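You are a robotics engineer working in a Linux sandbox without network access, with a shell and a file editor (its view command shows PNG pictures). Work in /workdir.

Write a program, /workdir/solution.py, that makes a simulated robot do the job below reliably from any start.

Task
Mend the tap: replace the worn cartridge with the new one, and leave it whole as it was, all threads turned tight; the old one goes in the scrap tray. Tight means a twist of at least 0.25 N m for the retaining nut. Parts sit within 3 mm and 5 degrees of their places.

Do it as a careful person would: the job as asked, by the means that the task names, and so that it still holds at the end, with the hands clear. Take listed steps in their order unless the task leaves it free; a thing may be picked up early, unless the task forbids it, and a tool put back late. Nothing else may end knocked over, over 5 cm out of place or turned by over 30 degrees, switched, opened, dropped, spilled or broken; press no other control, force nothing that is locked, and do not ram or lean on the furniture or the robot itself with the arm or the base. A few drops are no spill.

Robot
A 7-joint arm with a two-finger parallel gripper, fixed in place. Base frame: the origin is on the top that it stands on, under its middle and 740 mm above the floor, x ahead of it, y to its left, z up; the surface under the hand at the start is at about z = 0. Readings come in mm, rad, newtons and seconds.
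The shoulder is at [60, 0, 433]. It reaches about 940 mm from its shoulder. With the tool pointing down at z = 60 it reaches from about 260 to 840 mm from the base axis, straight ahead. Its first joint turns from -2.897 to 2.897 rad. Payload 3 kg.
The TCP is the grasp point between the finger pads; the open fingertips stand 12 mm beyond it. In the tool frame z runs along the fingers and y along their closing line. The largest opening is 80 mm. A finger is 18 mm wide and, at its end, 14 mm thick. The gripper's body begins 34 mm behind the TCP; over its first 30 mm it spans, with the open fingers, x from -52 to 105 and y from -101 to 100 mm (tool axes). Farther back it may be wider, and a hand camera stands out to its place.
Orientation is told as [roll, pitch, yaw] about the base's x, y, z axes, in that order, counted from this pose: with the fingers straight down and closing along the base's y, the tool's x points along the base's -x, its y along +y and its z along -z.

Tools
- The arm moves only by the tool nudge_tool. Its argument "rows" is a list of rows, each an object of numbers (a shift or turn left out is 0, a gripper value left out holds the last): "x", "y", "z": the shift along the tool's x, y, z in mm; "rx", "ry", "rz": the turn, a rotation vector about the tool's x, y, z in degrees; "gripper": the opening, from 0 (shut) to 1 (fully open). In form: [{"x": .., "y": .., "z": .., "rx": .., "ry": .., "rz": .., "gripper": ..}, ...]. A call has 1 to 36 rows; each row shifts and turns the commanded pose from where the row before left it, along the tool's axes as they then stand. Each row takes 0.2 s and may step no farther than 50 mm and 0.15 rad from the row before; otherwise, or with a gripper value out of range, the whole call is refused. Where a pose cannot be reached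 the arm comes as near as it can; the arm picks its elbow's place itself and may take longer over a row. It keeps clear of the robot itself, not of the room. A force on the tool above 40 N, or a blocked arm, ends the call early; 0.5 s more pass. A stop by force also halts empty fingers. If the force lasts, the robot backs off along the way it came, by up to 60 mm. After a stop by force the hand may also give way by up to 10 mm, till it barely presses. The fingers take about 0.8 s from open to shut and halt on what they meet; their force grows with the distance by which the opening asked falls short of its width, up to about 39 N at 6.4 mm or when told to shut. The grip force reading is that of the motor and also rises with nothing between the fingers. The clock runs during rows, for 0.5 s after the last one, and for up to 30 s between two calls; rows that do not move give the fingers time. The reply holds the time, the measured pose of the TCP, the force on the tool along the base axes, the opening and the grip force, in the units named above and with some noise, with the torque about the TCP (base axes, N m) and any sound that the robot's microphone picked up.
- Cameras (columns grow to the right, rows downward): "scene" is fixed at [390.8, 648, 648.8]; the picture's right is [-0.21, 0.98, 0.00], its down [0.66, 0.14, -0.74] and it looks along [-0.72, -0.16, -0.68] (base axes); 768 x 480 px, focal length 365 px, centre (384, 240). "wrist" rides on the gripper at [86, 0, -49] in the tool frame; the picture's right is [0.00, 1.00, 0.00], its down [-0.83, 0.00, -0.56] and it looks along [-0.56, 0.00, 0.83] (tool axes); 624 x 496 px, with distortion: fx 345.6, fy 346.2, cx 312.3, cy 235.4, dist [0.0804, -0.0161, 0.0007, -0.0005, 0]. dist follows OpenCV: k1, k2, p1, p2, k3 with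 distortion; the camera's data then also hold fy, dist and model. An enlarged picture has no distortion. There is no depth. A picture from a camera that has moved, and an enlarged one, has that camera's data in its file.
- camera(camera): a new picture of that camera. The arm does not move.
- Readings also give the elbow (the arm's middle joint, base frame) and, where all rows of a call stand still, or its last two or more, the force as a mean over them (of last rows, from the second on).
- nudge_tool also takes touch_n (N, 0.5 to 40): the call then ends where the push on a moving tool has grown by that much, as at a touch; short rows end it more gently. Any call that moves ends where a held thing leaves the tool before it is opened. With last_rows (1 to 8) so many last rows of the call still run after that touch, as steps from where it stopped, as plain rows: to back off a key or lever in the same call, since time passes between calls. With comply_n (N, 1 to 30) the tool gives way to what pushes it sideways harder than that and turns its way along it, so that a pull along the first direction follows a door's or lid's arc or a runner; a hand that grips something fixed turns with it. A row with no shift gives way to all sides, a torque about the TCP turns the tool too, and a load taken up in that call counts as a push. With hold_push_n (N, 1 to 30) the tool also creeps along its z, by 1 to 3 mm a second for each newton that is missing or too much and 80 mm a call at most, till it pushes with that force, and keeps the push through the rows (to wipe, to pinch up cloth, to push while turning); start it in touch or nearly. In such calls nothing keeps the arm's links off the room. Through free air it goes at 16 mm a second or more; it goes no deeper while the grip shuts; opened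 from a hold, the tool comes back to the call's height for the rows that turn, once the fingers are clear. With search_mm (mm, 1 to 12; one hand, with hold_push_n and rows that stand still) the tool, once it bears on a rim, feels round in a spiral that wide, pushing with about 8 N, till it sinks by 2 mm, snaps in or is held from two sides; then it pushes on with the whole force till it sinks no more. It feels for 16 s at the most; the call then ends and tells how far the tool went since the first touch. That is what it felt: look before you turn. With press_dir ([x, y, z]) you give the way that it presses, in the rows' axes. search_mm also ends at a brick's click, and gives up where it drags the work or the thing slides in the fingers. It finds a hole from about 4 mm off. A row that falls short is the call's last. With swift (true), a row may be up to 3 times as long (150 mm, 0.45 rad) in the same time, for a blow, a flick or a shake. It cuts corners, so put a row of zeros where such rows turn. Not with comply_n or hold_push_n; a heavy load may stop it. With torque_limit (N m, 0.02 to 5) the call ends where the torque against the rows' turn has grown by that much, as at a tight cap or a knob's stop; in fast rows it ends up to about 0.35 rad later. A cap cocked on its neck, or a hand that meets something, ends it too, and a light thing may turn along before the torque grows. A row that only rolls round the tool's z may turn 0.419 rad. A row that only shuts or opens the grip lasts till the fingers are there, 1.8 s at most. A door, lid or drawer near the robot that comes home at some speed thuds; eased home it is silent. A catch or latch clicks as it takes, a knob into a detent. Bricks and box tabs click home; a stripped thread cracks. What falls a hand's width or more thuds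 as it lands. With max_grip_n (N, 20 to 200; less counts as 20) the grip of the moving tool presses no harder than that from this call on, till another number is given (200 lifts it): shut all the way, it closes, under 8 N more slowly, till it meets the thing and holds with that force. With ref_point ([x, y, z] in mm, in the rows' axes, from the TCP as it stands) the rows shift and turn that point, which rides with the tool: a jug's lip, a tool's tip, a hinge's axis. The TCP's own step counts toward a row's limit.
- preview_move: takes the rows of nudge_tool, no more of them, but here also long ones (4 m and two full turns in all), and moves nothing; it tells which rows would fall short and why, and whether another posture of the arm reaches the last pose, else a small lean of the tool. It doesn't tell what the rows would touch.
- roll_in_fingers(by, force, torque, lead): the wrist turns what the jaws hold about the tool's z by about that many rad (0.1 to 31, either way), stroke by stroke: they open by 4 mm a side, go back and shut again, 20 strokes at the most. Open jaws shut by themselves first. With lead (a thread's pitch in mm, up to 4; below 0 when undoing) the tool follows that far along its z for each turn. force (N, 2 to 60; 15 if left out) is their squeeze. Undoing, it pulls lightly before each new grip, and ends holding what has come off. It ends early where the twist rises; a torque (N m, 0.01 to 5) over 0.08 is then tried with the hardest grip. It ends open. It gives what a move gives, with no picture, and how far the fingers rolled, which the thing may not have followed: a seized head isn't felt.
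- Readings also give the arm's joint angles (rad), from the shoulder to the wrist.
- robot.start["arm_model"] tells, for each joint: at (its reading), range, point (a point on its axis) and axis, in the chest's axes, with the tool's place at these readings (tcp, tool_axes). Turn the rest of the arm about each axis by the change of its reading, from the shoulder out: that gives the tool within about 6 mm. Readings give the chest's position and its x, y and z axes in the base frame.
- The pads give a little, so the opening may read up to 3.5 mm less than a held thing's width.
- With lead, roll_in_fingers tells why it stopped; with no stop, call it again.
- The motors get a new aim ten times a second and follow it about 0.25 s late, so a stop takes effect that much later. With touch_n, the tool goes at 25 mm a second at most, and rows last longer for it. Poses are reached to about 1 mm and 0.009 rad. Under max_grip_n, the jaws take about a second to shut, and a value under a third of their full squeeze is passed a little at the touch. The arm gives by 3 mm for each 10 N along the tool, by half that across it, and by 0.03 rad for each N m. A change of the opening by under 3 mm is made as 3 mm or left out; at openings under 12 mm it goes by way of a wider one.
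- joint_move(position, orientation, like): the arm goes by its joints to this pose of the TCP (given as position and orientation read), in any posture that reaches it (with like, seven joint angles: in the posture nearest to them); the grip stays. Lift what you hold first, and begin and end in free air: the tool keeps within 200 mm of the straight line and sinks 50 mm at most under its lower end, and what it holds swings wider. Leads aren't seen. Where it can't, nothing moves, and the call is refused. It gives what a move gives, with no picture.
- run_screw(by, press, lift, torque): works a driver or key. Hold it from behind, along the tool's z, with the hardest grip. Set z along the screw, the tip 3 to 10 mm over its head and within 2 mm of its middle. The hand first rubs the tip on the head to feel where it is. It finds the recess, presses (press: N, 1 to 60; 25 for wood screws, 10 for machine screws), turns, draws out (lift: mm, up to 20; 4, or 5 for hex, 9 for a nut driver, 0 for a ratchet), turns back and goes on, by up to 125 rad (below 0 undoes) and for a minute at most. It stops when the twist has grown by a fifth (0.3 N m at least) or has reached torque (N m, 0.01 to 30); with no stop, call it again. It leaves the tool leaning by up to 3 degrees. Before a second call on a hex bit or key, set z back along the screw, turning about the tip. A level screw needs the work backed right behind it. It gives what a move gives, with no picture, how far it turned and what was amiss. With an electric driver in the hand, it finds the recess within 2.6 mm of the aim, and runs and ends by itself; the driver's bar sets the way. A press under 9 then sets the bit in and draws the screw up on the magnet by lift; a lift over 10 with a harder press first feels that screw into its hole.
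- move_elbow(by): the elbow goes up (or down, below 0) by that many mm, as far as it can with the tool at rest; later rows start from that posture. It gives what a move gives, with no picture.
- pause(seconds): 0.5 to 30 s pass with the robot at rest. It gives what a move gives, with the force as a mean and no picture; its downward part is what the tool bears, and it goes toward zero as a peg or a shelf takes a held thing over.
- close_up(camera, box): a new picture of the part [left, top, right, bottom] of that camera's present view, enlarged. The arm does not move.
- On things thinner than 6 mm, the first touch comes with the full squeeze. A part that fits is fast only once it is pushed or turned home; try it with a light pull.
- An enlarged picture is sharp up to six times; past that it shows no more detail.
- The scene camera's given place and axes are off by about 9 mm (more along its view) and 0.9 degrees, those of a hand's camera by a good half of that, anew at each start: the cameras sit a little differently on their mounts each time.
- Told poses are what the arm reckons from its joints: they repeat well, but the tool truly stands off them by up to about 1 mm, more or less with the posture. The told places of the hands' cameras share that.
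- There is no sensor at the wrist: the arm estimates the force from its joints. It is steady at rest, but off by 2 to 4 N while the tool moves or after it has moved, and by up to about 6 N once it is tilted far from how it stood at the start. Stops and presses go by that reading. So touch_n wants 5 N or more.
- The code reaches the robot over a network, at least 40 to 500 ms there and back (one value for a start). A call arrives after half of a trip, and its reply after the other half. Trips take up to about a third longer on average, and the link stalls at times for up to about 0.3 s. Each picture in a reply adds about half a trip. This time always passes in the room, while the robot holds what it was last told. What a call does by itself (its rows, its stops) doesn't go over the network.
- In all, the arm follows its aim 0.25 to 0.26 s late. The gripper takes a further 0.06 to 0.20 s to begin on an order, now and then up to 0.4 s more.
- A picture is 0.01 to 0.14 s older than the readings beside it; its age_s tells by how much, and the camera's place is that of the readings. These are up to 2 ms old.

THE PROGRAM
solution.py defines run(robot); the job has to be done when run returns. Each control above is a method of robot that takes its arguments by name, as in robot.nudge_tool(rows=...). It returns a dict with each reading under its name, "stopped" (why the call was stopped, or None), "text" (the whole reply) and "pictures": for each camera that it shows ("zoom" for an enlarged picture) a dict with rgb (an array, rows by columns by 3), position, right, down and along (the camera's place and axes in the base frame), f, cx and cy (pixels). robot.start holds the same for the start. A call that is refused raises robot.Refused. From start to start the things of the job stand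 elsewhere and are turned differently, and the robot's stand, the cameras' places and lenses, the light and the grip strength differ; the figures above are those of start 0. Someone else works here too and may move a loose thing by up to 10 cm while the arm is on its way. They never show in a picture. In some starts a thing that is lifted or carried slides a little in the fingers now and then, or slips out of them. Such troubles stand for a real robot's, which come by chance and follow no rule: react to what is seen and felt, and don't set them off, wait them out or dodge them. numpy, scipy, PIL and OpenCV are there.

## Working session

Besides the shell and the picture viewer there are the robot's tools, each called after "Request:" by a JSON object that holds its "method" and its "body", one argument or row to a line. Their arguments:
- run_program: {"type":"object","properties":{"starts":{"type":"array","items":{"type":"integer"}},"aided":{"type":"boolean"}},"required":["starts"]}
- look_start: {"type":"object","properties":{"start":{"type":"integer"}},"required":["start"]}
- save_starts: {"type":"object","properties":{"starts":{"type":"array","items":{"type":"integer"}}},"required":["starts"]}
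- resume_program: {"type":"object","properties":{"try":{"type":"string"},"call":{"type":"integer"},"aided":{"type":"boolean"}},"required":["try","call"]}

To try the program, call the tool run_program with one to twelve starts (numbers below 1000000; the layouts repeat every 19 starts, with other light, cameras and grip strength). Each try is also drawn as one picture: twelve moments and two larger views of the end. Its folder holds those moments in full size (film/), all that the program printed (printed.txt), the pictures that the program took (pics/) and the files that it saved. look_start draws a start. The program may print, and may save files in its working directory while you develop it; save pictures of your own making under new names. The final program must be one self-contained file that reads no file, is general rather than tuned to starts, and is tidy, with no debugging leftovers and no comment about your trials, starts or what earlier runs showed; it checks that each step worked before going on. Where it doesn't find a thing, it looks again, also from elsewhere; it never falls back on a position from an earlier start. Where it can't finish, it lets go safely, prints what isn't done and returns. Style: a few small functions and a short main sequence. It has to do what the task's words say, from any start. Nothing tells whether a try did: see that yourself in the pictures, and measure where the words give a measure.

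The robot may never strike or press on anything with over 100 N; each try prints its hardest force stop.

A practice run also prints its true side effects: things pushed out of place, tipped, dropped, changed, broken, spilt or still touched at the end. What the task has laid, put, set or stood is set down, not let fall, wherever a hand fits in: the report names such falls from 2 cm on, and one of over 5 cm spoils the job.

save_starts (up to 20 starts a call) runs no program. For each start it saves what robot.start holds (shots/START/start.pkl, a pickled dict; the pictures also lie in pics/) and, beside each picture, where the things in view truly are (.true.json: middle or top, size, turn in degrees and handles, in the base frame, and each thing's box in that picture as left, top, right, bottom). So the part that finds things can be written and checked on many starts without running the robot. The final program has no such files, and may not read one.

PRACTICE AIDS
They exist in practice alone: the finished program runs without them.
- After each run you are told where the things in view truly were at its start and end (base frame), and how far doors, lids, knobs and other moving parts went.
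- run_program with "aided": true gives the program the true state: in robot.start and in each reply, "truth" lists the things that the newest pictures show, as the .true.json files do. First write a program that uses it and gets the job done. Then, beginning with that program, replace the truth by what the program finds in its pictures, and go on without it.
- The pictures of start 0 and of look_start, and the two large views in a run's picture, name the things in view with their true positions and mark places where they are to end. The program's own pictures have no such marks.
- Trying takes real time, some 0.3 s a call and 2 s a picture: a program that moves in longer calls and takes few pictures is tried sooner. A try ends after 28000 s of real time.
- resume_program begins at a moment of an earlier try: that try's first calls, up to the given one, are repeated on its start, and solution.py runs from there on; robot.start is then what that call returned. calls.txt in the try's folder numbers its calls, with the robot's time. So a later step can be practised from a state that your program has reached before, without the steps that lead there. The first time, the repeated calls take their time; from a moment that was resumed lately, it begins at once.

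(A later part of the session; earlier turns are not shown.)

```bash
cd /workdir && cat build.sh && cat src/a_head.py src/b_vision.py
```

```text
#!/bin/sh
cat src/[a-e]_*.py > final.py
if [ "$1" = final ]; then cp final.py solution.py; else cat final.py src/debug.py > solution.py; fi
python3 -m py_compile solution.py && wc -l final.py
"""Mend the mixer tap: strip it, swap the cartridge and build it up again.

Lengths are in mm and angles in degrees. A pose is (x, y, z, yaw, lean_x, lean_y) in the
base frame. A part's frame lies in the middle of its foot, z up, x toward its rib or handle.
The hand's frame lies in the TCP, z up the fingers, x the way that its camera looks.
"""
from dataclasses import dataclass, replace
from itertools import product

import cv2
import numpy as np
from scipy import ndimage
from scipy.optimize import least_squares
from scipy.spatial.transform import Rotation


@dataclass(eq=False)
class Part:
    name: str
    outline: tuple      # (radius, height) of its round body, from the foot up
    rims: tuple         # (radius, height) of the circles that show as edges
    grip: float         # height of the TCP over its foot when it is held
    entry: float        # height of its foot where it enters its close fit on the tap
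    seat: float         # height of its foot when it is home
    proud: float = 0    # how far over that it rests until it is screwed or pressed down
    boxes: tuple = ()   # corners of its square pieces
    dots: tuple = ()    # middles of its printed dots

    @property
    def radius(self):
        return self.outline[0][0]

    @property
    def width(self):
        return 2 * self.radius

    @property
    def keyed(self):
        return bool(self.boxes or self.dots)

    @property
    def height(self):
        return max([self.outline[-1][1]] + [high[2] for _, high in self.boxes])


LEVER = Part("lever", ((22.2, 0), (22.2, 18.4), (21, 19.8), (13, 23.3), (0, 24.5)),
             ((22.15, .7), (22.2, 18.4), (21, 19.8)),
             grip=12.5, entry=163, seat=151, proud=1.5, dots=((0, -4, 25.1), (0, 4, 25.1)))
DOME = Part("dome", ((28, 0), (28, 33), (25.8, 40.4), (20.5, 44.9)),
            ((28.1, 0), (27.9, 33), (25.8, 40.4), (20.5, 44.9), (17.7, 44.9)), grip=28.5, entry=136, seat=104, proud=1.5)
RING = Part("limiter ring", ((16.3, 0), (16.3, 8.4), (15.75, 9.1)), ((16.2, .3), (16.4, 8.4), (15.75, 9.1), (13.05, 9)),
            grip=13.3, entry=145, seat=136)
NUT = Part("retaining nut", ((24.9, 0), (24.9, 27.4), (24.3, 28.2)), ((24.8, .8), (24.3, 28.2), (12.9, 28.2)),
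           grip=25.5, entry=122, seat=108, proud=6)
CARTRIDGE = dict(outline=((17.5, 0), (17.5, 39.5), (17.1, 40), (12.05, 40.01), (12.05, 53), (11.1, 54)),
                 rims=((17.4, .2), (17.5, 3.6), (17.45, 7.8), (17.1, 40), (12.1, 40), (12.05, 53), (11.1, 54)),
                 boxes=(((-4.45, -4.45, 54), (4.45, 4.45, 73.8)), ((17.5, -2.25, 1.2), (20.2, 2.25, 23.9))),
                 grip=40.3, entry=117, seat=92)
WORN, NEW = Part("worn cartridge", **CARTRIDGE), Part("new cartridge", **CARTRIDGE)


class Trouble(Exception):
    """A step did not work."""


# ---------------------------------------------------------------- geometry

def wrap(angle):
    return (angle + 180) % 360 - 180


def heading(angle):
    return np.stack([np.cos(np.radians(angle)), np.sin(np.radians(angle))], -1)


def bearing(vector):
    return np.degrees(np.arctan2(vector[..., 1], vector[..., 0]))


def posed(place, yaw=0, lean=0):
    """The pose at a place that faces the way of yaw, with its top leaning that way by lean."""
    return np.r_[place, yaw, lean * heading(yaw + 90)]


def raised(pose, by):
    return pose + [0, 0, by, 0, 0, 0]


def frame(pose):
    """The 4 x 4 matrix of a pose, or of each pose in an array."""
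    pose = np.asarray(pose, float)
    lean = Rotation.from_rotvec(pose[..., [4, 5, 5]] * [1, 1, 0], degrees=True)
    yaw = Rotation.from_rotvec(pose[..., [3, 3, 3]] * [0, 0, 1], degrees=True)
    matrix = np.zeros(pose.shape[:-1] + (4, 4))
    matrix[..., :3, :3], matrix[..., :3, 3], matrix[..., 3, 3] = (lean * yaw).as_matrix(), pose[..., :3], 1
    return matrix


def pose_of(matrix, near_yaw):
    """The pose of a 4 x 4 matrix, with its yaw counted within half a turn of near_yaw."""
    up = matrix[:3, 2]
    lean = np.array([-up[1], up[0], 0]) / np.sinc(np.arccos(np.clip(up[2], -1, 1)) / np.pi)
    yaw = bearing(Rotation.from_rotvec(-lean).apply(matrix[:3, 0]))
    return np.r_[matrix[:3, 3], near_yaw + wrap(yaw - near_yaw), np.degrees(lean[:2])]


def carry(matrix, points):
    """Points of a frame, told in the axes that the frame is told in."""
    shift = matrix[..., None, :3, 3] if np.ndim(points) > 1 else matrix[:3, 3]
    return points @ np.swapaxes(matrix[..., :3, :3], -1, -2) + shift


# ---------------------------------------------------------------- pictures

class View:
    """A picture of the hand's camera, with the error of its mount (shift, turn) taken out."""

    def __init__(self, picture, mount):
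        self.picture, self.rgb, self.f = picture, picture["rgb"].astype(np.float32), picture["f"]
        self.centre = np.array([picture["cx"], picture["cy"]])
        self.remount(mount)

    def remount(self, mount):
        told = np.array([self.picture[axis] for axis in ("right", "down", "along")], float)
        self.eye = np.array(self.picture["position"]) + mount[:3] @ told
        self.axes = Rotation.from_rotvec(mount[3:], degrees=True).as_matrix() @ told
        return self

    def project(self, points):
        seen = (points - self.eye) @ self.axes.T
        return self.centre + self.f * seen[..., :2] / np.maximum(seen[..., 2:], 1)

    def scale(self, point):
        """Pixels to the mm at a point."""
        return self.f / ((point - self.eye) @ self.axes[2])

    def sample(self, image, points, outside=0):
        pixels = self.project(points).astype(np.float32)
        return cv2.remap(image, pixels, None, cv2.INTER_LINEAR, borderValue=(outside,) * 4)

    def edges(self, blur):
        """The products xx, xy and yy of the picture's slopes, summed over its colours."""
        smooth = cv2.GaussianBlur(np.log(self.rgb + 20), (0, 0), blur)
        x, y = (cv2.Sobel(smooth, -1, *order) * (blur / 8) for order in ((1, 0), (0, 1)))
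        return np.dstack([(a * b).sum(2) for a, b in ((x, x), (x, y), (y, y))])

    def tints(self):
        """Red over green and green over blue, as logarithms: shade hardly changes them."""
        return -np.diff(np.log(cv2.GaussianBlur(self.rgb, (0, 0), 1) + 4), axis=2)


def level_grid(centre, half, step):
    span = np.arange(-half, half + step / 2, step)
    return np.stack(np.broadcast_arrays(centre[0] + span[:, None], centre[1] + span, centre[2]), -1)


def disc(outer, inner=-1):
    """A filter that takes the mean between two radii, given in cells."""
    distance = np.hypot(*np.mgrid[-int(outer):int(outer) + 1, -int(outer):int(outer) + 1])
    inside = (distance <= outer) & (distance > inner)
    return (inside / inside.sum()).astype(np.float32)


def peaks(score, apart, least):
    """Cells of the local maxima above least, the best first."""
    cells = np.argwhere((score == ndimage.maximum_filter(score, apart)) & (score > least))
    return cells[np.argsort(-score[tuple(cells.T)])]


def dot_middle(colour, cell, step):
    """The middle of a dot to a fraction of a cell, from a circle fitted to its edge."""
    rays, radii = heading(np.arange(0, 360, 10)), np.arange(1.2, 3.3, .05)
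    for _ in range(3):
        along = ndimage.map_coordinates(colour, (cell + rays[:, None] * radii[:, None] / step).T, order=1)
        fall = np.clip(-np.diff(along, axis=0), 0, None) ** 3 + 1e-9
        edge = (radii[1:] + radii[:-1]) / 2 @ fall / fall.sum(0)
        circle = least_squares(lambda c: rays @ c[:2] + c[2] - edge, [0, 0, 2.2], loss="soft_l1", f_scale=.05)
        cell = cell + circle.x[:2] / step
    return cell


def find_dots(view, centre, half):
    """The lever's red and blue dot on the level of centre, or None."""
    step = .2 if half < 40 else .4
    grid = level_grid(centre, half, step)
    red, green, blue = cv2.split(cv2.GaussianBlur(view.sample(view.rgb, grid), (0, 0), 1))
    colours, found = (red - (green + blue) / 2, blue - (red + green) / 2), []
    for colour in colours:
        around = cv2.dilate(colour, np.uint8(disc(3.9 / step, 3.4 / step) > 0))
        score = cv2.filter2D(colour, -1, disc(1.8 / step)) - around
        found.append([(score[tuple(cell)], cell) for cell in peaks(score, int(3 / step), 10)[:20]])
    pairs = [(min(a, b), p, q) for (a, p), (b, q) in product(*found) if abs(np.hypot(*(p - q)) * step - 8) < 1.5]
    if not pairs:
        return None
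    cells = max(pairs, key=lambda pair: pair[0])[1:]
    return np.array([grid[0, 0] + np.r_[dot_middle(colour, cell, step) * step, 0]
                     for colour, cell in zip(colours, cells)])


# ---------------------------------------------------------------- fitting a part's edges to a picture

def hidden(part, points, eye):
    """Which points of a part its own body hides from the eye (all in the part's frame)."""
    rays = eye - points
    steps = np.r_[np.arange(1, 10), np.arange(10, 70, 3)][:, None, None]
    on_ray = points + steps * rays / np.linalg.norm(rays, axis=1, keepdims=True)
    radii, heights = np.array(part.outline).T
    solid = np.hypot(on_ray[..., 0], on_ray[..., 1]) < np.interp(on_ray[..., 2], heights, radii, 0, 0) - .15
    for low, high in np.array(part.boxes):
        solid |= ((on_ray > low + .15) & (on_ray < high - .15)).all(-1)
    return solid.any(0)


def strokes(part, eye):
    """Short lines (from, to) along the edges of a part that the eye can see, in the part's frame."""
    def circle(middle, radius):
        return middle + radius * np.pad(heading(np.linspace(0, 360, int(3 * radius) + 20)), ((0, 0), (0, 1)))

    lines = [circle([0, 0, z], radius) for radius, z in part.rims] + [circle(dot, 2.2) for dot in part.dots]
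    for ((radius, low), (upper, high)), side in product(zip(part.outline, part.outline[1:]), (-1, 1)):
        if radius == upper and radius < np.hypot(*eye[:2]):
            x, y = radius * heading(bearing(eye) + side * np.degrees(np.arccos(radius / np.hypot(*eye[:2]))))
            lines.append(np.linspace([x, y, low], [x, y, high], int(high - low) // 2 + 1))
    for box in part.boxes:
        corners = np.array(list(product(*zip(*box))))
        lines += [np.linspace(a, b, 8)[1:-1] for a, b in product(corners, corners)
                  if (a != b).sum() == 1 and (a <= b).all()]
    pairs = np.concatenate([np.stack([line[:-1], line[1:]]) for line in lines], 1)
    return pairs[:, ~hidden(part, pairs.mean(0), eye)]


def slopes(edges, pixels, ends):
    """The squared slope of a picture at some pixels, across and along the strokes with these ends."""
    xx, xy, yy = cv2.split(cv2.remap(edges, np.float32(pixels), None, cv2.INTER_LINEAR))
    x, y = heading(bearing(ends[1] - ends[0])).T
    along = np.maximum(xx * x * x + 2 * xy * x * y + yy * y * y, 0)
    return np.maximum(xx + yy - along, 0) + 1e-4, along + 1e-4


def agreement(view, edges, part, frames):
    """How well each of a part's strokes lies on an edge, for each of some frames that are turned alike."""
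    lines = strokes(part, carry(np.linalg.inv(frames[0]), view.eye))
    across, along = slopes(edges, view.project(carry(frames, lines.mean(0))), view.project(carry(frames[0], lines)))
    return np.log(across / along)


def fit(view, part, guess, pivot, spread):
    """The frame that fits a part best, and how well. A guess is moved by about spread in the pivot's axes."""
    def placed(offsets):
        return pivot @ frame(offsets * np.array(spread)) @ np.linalg.inv(pivot) @ guess

    scale, chance = view.scale(guess[:3, 3]), np.random.default_rng(0)
    offset, cloud = np.zeros(6), np.eye(6) / 4
    for blur, count in zip(np.repeat([.9, .5, .3], 3), [2000] + [300] * 8):
        offsets = np.vstack([offset, chance.multivariate_normal(offset, cloud, count)])
        scores = agreement(view, view.edges(max(1, blur * scale)), part, placed(offsets)).mean(1)
        best = offsets[np.argsort(.05 * (offsets ** 2).sum(1) - scores)[:25]]
        offset, cloud = best.mean(0), 2 * np.cov(best.T)
    edges, lines = view.edges(1.2), strokes(part, carry(np.linalg.inv(placed(offset)), view.eye))
    for reach in (.6, .45, .3, .3):
        misses = nearest_edges(edges, view.project(carry(placed(offset), lines)), max(2.5, reach * scale))
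        offset = least_squares(lambda o: np.r_[misses(view.project(carry(placed(o), lines))) / scale / .15, o],
                               offset, loss="soft_l1").x
    return placed(offset), agreement(view, view.edges(max(1, .2 * scale)), part, placed(offset[None])).mean()


def nearest_edges(edges, ends, reach):
    """Find the edge beside each stroke; gives a function that tells how far strokes lie off them."""
    normal, steps = heading(bearing(ends[1] - ends[0]) + 90), np.linspace(-reach, reach, 21)[:, None]
    across, along = slopes(edges, ends.mean(0) + steps[..., None] * normal, ends)
    peak = (across / across.max(0)) ** 6
    found = (ends.mean(0) * normal).sum(1) + (steps * peak).sum(0) / peak.sum(0)
    weight = np.clip(np.log(across.max(0) / along.max(0)) / 3, 0, 1) * (across.argmax(0) % 20 > 0)
    return lambda moved: ((moved.mean(0) * normal).sum(1) - found) * weight
```

```bash
cd /workdir && cat src/c_hand.py src/d_bench.py
```

```text
# ---------------------------------------------------------------- the arm

SHOULDER = np.array([60, 0])
HIGH = 235                      # TCP height at which anything held clears the tap
WRIST_RANGE = (-100, 190)       # the hand's yaw, counted from the arm's direction
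TOOL_AXES = np.array([-1, 1, -1])
ROW_KEYS = ("x", "y", "z", "rx", "ry", "rz")
CAMERA_PLACE = np.array([-86, 0, 49])
CAMERA_AXES = np.array([[0, 1, 0], [.8261, 0, .5636], [.5636, 0, -.8261]])


def polar(pose):
    return np.r_[np.hypot(*(pose[:2] - SHOULDER)), bearing(pose[:2] - SHOULDER), pose[2:]]


def cartesian(pose):
    return np.r_[SHOULDER + pose[0] * heading(pose[1]), pose[2:]]


def wrist_turn(place, yaw):
    """How far a yaw of the hand at a place turns the wrist from the middle of its range."""
    return wrap(yaw - bearing(place[..., :2] - SHOULDER) - np.mean(WRIST_RANGE))


def wrist_strain(place, yaw):
    """0 in the middle of the wrist's range, 1 at its ends."""
    return abs(wrist_turn(place, yaw)) / (np.ptp(WRIST_RANGE) / 2)


def within_range(pose):
    """The same pose, with its yaw counted from the middle of the wrist's range."""
    return np.r_[pose[:3], polar(pose)[1] + np.mean(WRIST_RANGE) + wrist_turn(pose, pose[3]), pose[4:]]


class Hand:
    """The arm, its gripper and its camera.

    pose and frame tell where the hand is, aim where it has been sent to, and load how wide
    the thing is that it holds. The pictures tell its place more truly than the readings do,
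    so the readings are corrected by the offsets that the last pictures showed.
    """

    def __init__(self, robot):
        self.robot, self.mount, self.offsets = robot, np.zeros(6), [np.zeros(3)]
        self.load, self.heard = None, ""
        self.read(robot.start)
        self.first, self.aim = self.take(robot.start["pictures"]["wrist"]), self.pose

    def read(self, reply):
        self.joints, self.gap, self.twist = reply["joint angles"], reply["finger_gap"], reply["torque"][2]
        self.told = np.array(reply["position"])
        self.heard += str(reply.get("heard", ""))
        self.stand(Rotation.from_euler("xyz", reply["orientation"]).as_matrix(),
                   self.told + np.mean(self.offsets[-3:], 0))

    def stand(self, axes, place):
        self.frame = np.vstack([np.c_[axes, place], [0, 0, 0, 1]])
        self.pose = pose_of(self.frame, np.degrees(self.joints[0] + self.joints[2] - self.joints[6]))

    def take(self, picture):
        """Learn the hand's place from a picture; gives its view and the hand's frame."""
        axes = np.array([picture[axis] for axis in ("right", "down", "along")]).T @ CAMERA_AXES
        self.stand(axes, picture["position"] - axes @ CAMERA_PLACE)
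        self.offsets.append(self.pose[:3] - self.told)
        return View(picture, self.mount), self.frame

    def look(self, point=None, half=0):
        """The camera's whole view, or an enlarged one of half mm to each side of a point."""
        view, then = self.first
        size = np.array(view.rgb.shape[1::-1])
        middle = reach = size / 2
        if point is not None:
            point = carry(then @ np.linalg.inv(self.frame), point)
            reach = np.clip(size * half * view.scale(point) / size[1], size / 20, size / 2)
            middle = np.clip(view.remount(self.mount).project(point), reach, size - reach)
        box = np.r_[middle - reach, middle + reach].round().astype(int).tolist()
        return self.take(self.robot.close_up(camera="wrist", box=box)["pictures"]["zoom"])[0]

    def command(self, control, goal, **arguments):
        """Call a control that is to end at goal; tells why it was stopped, if it was."""
        try:
            reply = control(**arguments)
        except self.robot.Refused as refusal:
            raise Trouble(f"a move was refused: {refusal}")
        self.read(reply)
        astray = reply["stopped"] or np.linalg.norm(self.pose - goal) > 5
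        self.aim = self.pose.copy() if astray else goal + (self.pose - goal) / 3
        if self.load and (self.gap < self.load - 4 or "left the tool" in str(reply["stopped"])):
            raise Trouble("a part slipped out of the fingers")
        return reply["stopped"]

    def follow(self, path, **options):
        frames, rows = frame(path), []
        for step in np.linalg.inv(frames[:-1]) @ frames[1:]:
            turn = Rotation.from_matrix(step[:3, :3]).as_rotvec(degrees=True)
            rows.append(dict(zip(ROW_KEYS, np.r_[step[:3, 3] * TOOL_AXES, turn * TOOL_AXES].tolist())))
        for first in range(0, len(rows), 36):
            goal = np.array(path[min(first + 36, len(rows))])
            stopped = self.command(self.robot.nudge_tool, goal, rows=rows[first:first + 36], **options)
            if stopped:
                return stopped
        return None

    def steps_to(self, goal, step, turn=7.5):
        way = goal - self.aim
        return int(max(np.linalg.norm(way[:3]) / step, np.linalg.norm(way[3:]) / turn)) + 2

    def line(self, goal, step=35, **options):
        return self.follow(np.linspace(self.aim, goal, self.steps_to(goal, step)), **options)

    def rise(self, by, step=35, **options):
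        return self.line(raised(self.aim, by), step, **options)

    def clear(self):
        """Go straight up to where the hand is clear of the work."""
        if self.aim[2] < HIGH - 5 and self.rise(HIGH - self.aim[2], 25):
            raise Trouble("the hand was stopped on its way up")

    def reach(self, goal, step=35):
        """Go to a pose in free air."""
        for _ in range(3):
            if self.line(goal, step):
                break
            if np.linalg.norm(self.pose - goal) < 2.5:
                return
        raise Trouble("the arm did not get to a place")

    def swing(self, goal):
        arc = np.linspace(polar(self.aim), polar(goal), self.steps_to(goal, 33))
        if self.follow([cartesian(pose) for pose in arc]):
            raise Trouble("the arm was stopped on its way")
        if np.linalg.norm(self.pose - goal) > 3:
            self.reach(goal)

    def travel(self, goal):
        """Rise, swing round the shoulder over everything, and end over the goal."""
        self.clear()
        if abs(self.joints[2]) > 1.3:
            self.unwind()
        elif abs(self.joints[2]) > .5:
            self.command(self.robot.move_elbow, self.aim, by=150)
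        self.swing(within_range(raised(goal, max(HIGH - goal[2], 0))))

    def unwind(self):
        """Turn a twisted upper arm back, at a place where it stands upright."""
        direction = polar(self.pose)[1]
        goal = cartesian(posed([480, direction, 300], direction + 45))
        self.swing(goal)
        like = [np.radians(direction), 0, 0, self.joints[3], 0, self.joints[5], np.radians(-45)]
        self.command(self.robot.joint_move, goal, position=goal[:3].tolist(), like=np.array(like).tolist(),
                     orientation=[0, 0, float(np.radians(wrap(goal[3])))])

    def roll(self, angle, step=22, **options):
        """Turn about the upright fingers; a positive angle is counter-clockwise seen from above."""
        count = int(abs(angle) / step) + 1
        goal, rows = self.aim + [0, 0, 0, angle, 0, 0], [{"rz": float(-angle / count)}] * count
        return self.command(self.robot.nudge_tool, goal, rows=rows, **options)

    def fingers(self, gap):
        self.load = None
        self.command(self.robot.nudge_tool, self.aim, rows=[{"gripper": float(min(gap / 80, 1))}, {"x": 0}])

    def shut(self, part):
        self.fingers(0)
        if abs(self.gap + 1 - part.width) > 3:
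            raise Trouble(f"the fingers missed the {part.name}")
        self.load = self.gap


# ---------------------------------------------------------------- finding the things on the table

CELL = 5
FLOOR_PLAN = level_grid([100, 0, 0], 900, CELL)
WITHIN_REACH = abs(np.linalg.norm(FLOOR_PLAN[..., :2] - SHOULDER, axis=-1) - 550) < 330
DOT_HEIGHT = LEVER.seat + LEVER.dots[0][2]
TRAY_FLOOR, TRAY_RIM = 4, 28
MOUNT_VIEWS = ((45, 0, 0, 290), (45, 70, 0, 250), (-45, 0, 60, 300), (-45, 0, 0, 230), (0, 0, 0, 205),
               (90, 0, 0, 230), (135, 0, -60, 300), (135, 50, 0, 225), (170, 0, 0, 205))  # turn, ahead, left, z
HAND_SLICES = ((-105, 52, 101, 34), (-60, 60, 101, 100), (-95, 95, 95, 190))    # back, front, side, up


def seen_from_above(view, image, z):
    """An image of a view laid on the floor plan at a height; NaN where the view does not reach."""
    return view.sample(image, FLOOR_PLAN + [0, 0, z], outside=np.nan)


def look_round(hand, direction):
    """Views to all four sides from high over the table."""
    for turn in (-90, 0, 90, 180):
        hand.travel(cartesian(posed([430, direction, 375], direction + turn)))
        yield hand.look()


def wood_blocks(view):
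    """Places that are browner than the table around them, as the tap's block is."""
    red, yellow = cv2.split(seen_from_above(view, view.tints(), 30))
    seen = np.float32(np.isfinite(red) & (red < .55))
    brown = np.nan_to_num(np.clip(np.minimum(red + .08, yellow), .1, .45)) * seen

    def mean(*radii):
        weights = disc(*np.divide(radii, CELL))
        share = cv2.filter2D(seen, -1, weights)
        return np.where(share > .3, cv2.filter2D(brown, -1, weights) / np.maximum(share, .3), np.nan)

    score = np.nan_to_num(mean(60) - mean(130, 90)) * WITHIN_REACH
    return [FLOOR_PLAN[tuple(cell)] for cell in peaks(score, 25, .04)[:3]]


def search_tap(hand):
    """Look round until a wooden block with the lever's dots over it shows; gives their middle."""
    for direction in polar(hand.pose)[1] * np.array([1, .6, .2]) + [0, 15, -15]:
        for view in look_round(hand, np.clip(direction, -120, 110)):
            for place in wood_blocks(view):
                top = place + [0, 0, DOT_HEIGHT]
                dots = find_dots(hand.look(top, 105), top, 100)
                if dots is not None and find_dots(hand.look(dots[0], 40), dots[0], 15) is not None:
                    return dots.mean(0)
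    raise Trouble("the tap was not found")


def calibrate(hand, top):
    """Look at the dots from all round to fit the camera's mount; gives the tap's axis and its spout's way."""
    sightings, direction = [], polar(top)[1]
    for number, (turn, ahead, left, z) in enumerate(MOUNT_VIEWS):
        pose = posed(carry(frame(posed([*top[:2], 0], direction + turn)), [ahead, left, z]), direction + turn)
        hand.swing(pose)
        view = hand.look(top, 40)
        dots = find_dots(view, top, 28)
        if dots is not None:
            sightings.append((view, view.project(dots)))
            top, spout = dots.mean(0), bearing(dots[1] - dots[0]) - 90
        if len(sightings) < .6 * number:
            raise Trouble("the lever could not be measured")

    def misses(guess):
        dots = carry(frame(posed([*guess[6:8], LEVER.seat], guess[8])), np.array(LEVER.dots))
        return np.ravel([(view.remount(guess[:6]).project(dots) - seen) / view.scale(top) for view, seen in sightings])

    best = least_squares(misses, np.r_[np.zeros(6), top[:2], spout], loss="soft_l1", f_scale=.3)
    if np.median(abs(best.fun)) > .5:
        raise Trouble("the views of the lever do not agree")
    hand.mount = best.x[:6]
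    return posed([*best.x[6:8], 0], best.x[8])


class Bench:
    """What is known of the table: the tap, the tray, where it is bare and the places of the loose parts."""

    def __init__(self, hand):
        self.hand, self.tap = hand, calibrate(hand, search_tap(hand))
        self.views, self.bare = [], np.zeros(FLOOR_PLAN.shape[:2], bool)
        for aside in (0, 20, -20):
            self.survey(polar(self.tap)[1] + aside)
            trays, cartridges = self.patches(self.views, "red"), self.patches(self.views, "blue")
            if trays and cartridges:
                self.tray, self.places = trays[0], {NEW: posed([*cartridges[0], 0])}
                return
        raise Trouble("the scrap tray or the new cartridge was not found")

    def survey(self, direction):
        self.views += look_round(self.hand, direction)
        around = abs(np.linalg.norm(FLOOR_PLAN - self.tap[:3], axis=-1) - 150) < 40
        self.tint = np.nanmedian([seen_from_above(v, v.tints(), 0)[around] for v in self.views], axis=(0, 1))
        for view in self.views:
            bare = np.float32(np.linalg.norm(view.tints() - self.tint, axis=2) < .08)
            self.bare |= ndimage.binary_opening(seen_from_above(view, bare, 0) > .9, iterations=2)

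    def patches(self, views, colour):
        """Places of the tray's red or the new cartridge's blue with bare table about them, the strongest first."""
        size, z = (35, 14) if colour == "red" else (12, 22)
        layers = []
        for view in views:
            red, yellow = cv2.split(view.tints() - self.tint)
            shown = red > .5 if colour == "red" else (red < -.3) & (yellow < -.4)
            layers.append(ndimage.gaussian_filter(np.nan_to_num(seen_from_above(view, np.float32(shown), z)), size / CELL))
        near_table = ndimage.distance_transform_edt(~self.bare) * CELL < 40 + size
        score = np.max(layers, 0) * near_table * WITHIN_REACH
        return [FLOOR_PLAN[tuple(cell)][:2] for cell in peaks(score, 15, .3)]

    def follow_cartridge(self, view):
        """Note where a view shows the new cartridge, if it is on the table."""
        found = self.patches([view], "blue") if NEW in self.places else []
        if found:
            self.places[NEW][:2] = min(found, key=lambda place: np.linalg.norm(place - self.places[NEW][:2]))

    def ground(self, place):
        return TRAY_FLOOR * (np.linalg.norm(place[:2] - self.tray) < 66)

    def obstacles(self, but):
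        """Upright columns (x, y, radius, top) that the hand has to keep clear of."""
        ahead = (FLOOR_PLAN[..., :2] - self.tap[:2]) @ heading(self.tap[3]) > 120
        on_stand = (abs(FLOOR_PLAN[..., :2] - [-27, 47]) < 180).all(-1)
        tall = ndimage.binary_opening(~self.bare, disc(85 / CELL) > 0, border_value=1)
        tall = ndimage.binary_dilation(tall, iterations=25 // CELL, mask=~self.bare) & ~ahead | on_stand
        outline = tall & ~ndimage.binary_erosion(tall, border_value=1)
        columns = [(x, y, 5, 300) for x, y, _ in FLOOR_PLAN[outline][::3]]
        columns += [(*self.tap[:2], 30, 185), (*self.tap[:2], 80, 36), (*self.tray, 85, TRAY_RIM)]
        columns += [(*self.tap[:2] + far * heading(self.tap[3]), 16, 185) for far in range(40, 141, 20)]
        for part, pose in self.places.items():
            if part is not but:
                columns.append((*pose[:2], part.radius + 3, pose[2] + part.height))
                if part is LEVER:
                    columns += [(*pose[:2] + far * heading(pose[3]), 12, 32) for far in (35, 55, 75)]
        return np.array(columns)

    def clearance(self, part, places, yaws, lean=0):
        """The room (mm) that the hand has when it holds a part on the ground, for each place and yaw."""
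        columns, sine, cosine = self.obstacles(but=part), *heading(90 - lean)
        away = columns[:, :2] - places[:, None, :2]
        ahead, left = (np.einsum("pck,pk->pc", away, heading(yaws + turn)) for turn in (0, 90))
        boxes = [(-part.radius, part.radius, part.radius + 32, -part.grip)] + [(0, 85, 12, -part.grip)] * (part is LEVER)
        boxes += [(back * cosine + up * sine, front * cosine + up * sine, side, up * cosine - max(front * sine, back * sine))
                  for back, front, side, up in HAND_SLICES]
        room = np.inf
        for back, front, side, bottom in boxes:
            beside = np.hypot(ahead - np.clip(ahead, back, front), left - np.clip(left, -side, side)) - columns[:, 2]
            room = np.minimum(room, np.maximum(beside, 2 * (part.grip + bottom - columns[:, 3])))
        inside = (columns[:, 3] == TRAY_RIM) & (np.linalg.norm(away, axis=2) < 66)
        return np.where(inside, np.inf, room).min(1)

    def best_yaw(self, part, place, liking=lambda yaws: 0):
        """The hand's yaw that leaves most room round a part at a place."""
        yaws = np.arange(0, 360, 5.)
        room = self.clearance(part, np.tile(place[:2], (len(yaws), 1)), yaws)
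        strain = wrist_strain(place, yaws)
        return yaws[np.argmax(np.minimum(room, 25) - 5 * strain - 200 * (strain > 1) + liking(yaws))]

    def free_spot(self, part, lean):
        """A place and a yaw at which a leaning hand can stand a part: on bare table, with room, near the tap."""
        turns, farthest = (range(-45, 136, 30), 700) if lean < 30 else (range(-45, 76, 15), 530)
        border = (ndimage.distance_transform_edt(self.bare) * CELL)[::3, ::3]
        cells = FLOOR_PLAN[::3, ::3, :2]
        radius, far, tray = (np.linalg.norm(cells - centre[:2], axis=-1) for centre in (SHOULDER, self.tap, self.tray))
        usable = (border > part.radius + 12) & (radius > 330) & (radius < farthest) & (far < 450) & (tray > 100)
        if not usable.any():
            raise Trouble("there is no room on the table")
        places = np.repeat(cells[usable], len(turns), 0)
        yaws = bearing(places - SHOULDER) + np.tile(turns, usable.sum())
        score = np.repeat(.2 * np.minimum(border, 70)[usable] - .04 * far[usable], len(turns))
        score += np.minimum(self.clearance(part, places, yaws, lean), 35) - 3 * wrist_strain(places, yaws)
        if NEW in self.places:
            score += .3 * np.minimum(np.linalg.norm(places - self.places[NEW][:2], axis=1), 130)
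        best = np.argmax(score)
        return np.r_[places[best], 0], yaws[best]

    def shun(self, place):
        """Stand nothing at a place any more."""
        self.bare &= np.linalg.norm(FLOOR_PLAN[..., :2] - place[:2], axis=-1) > 40
```

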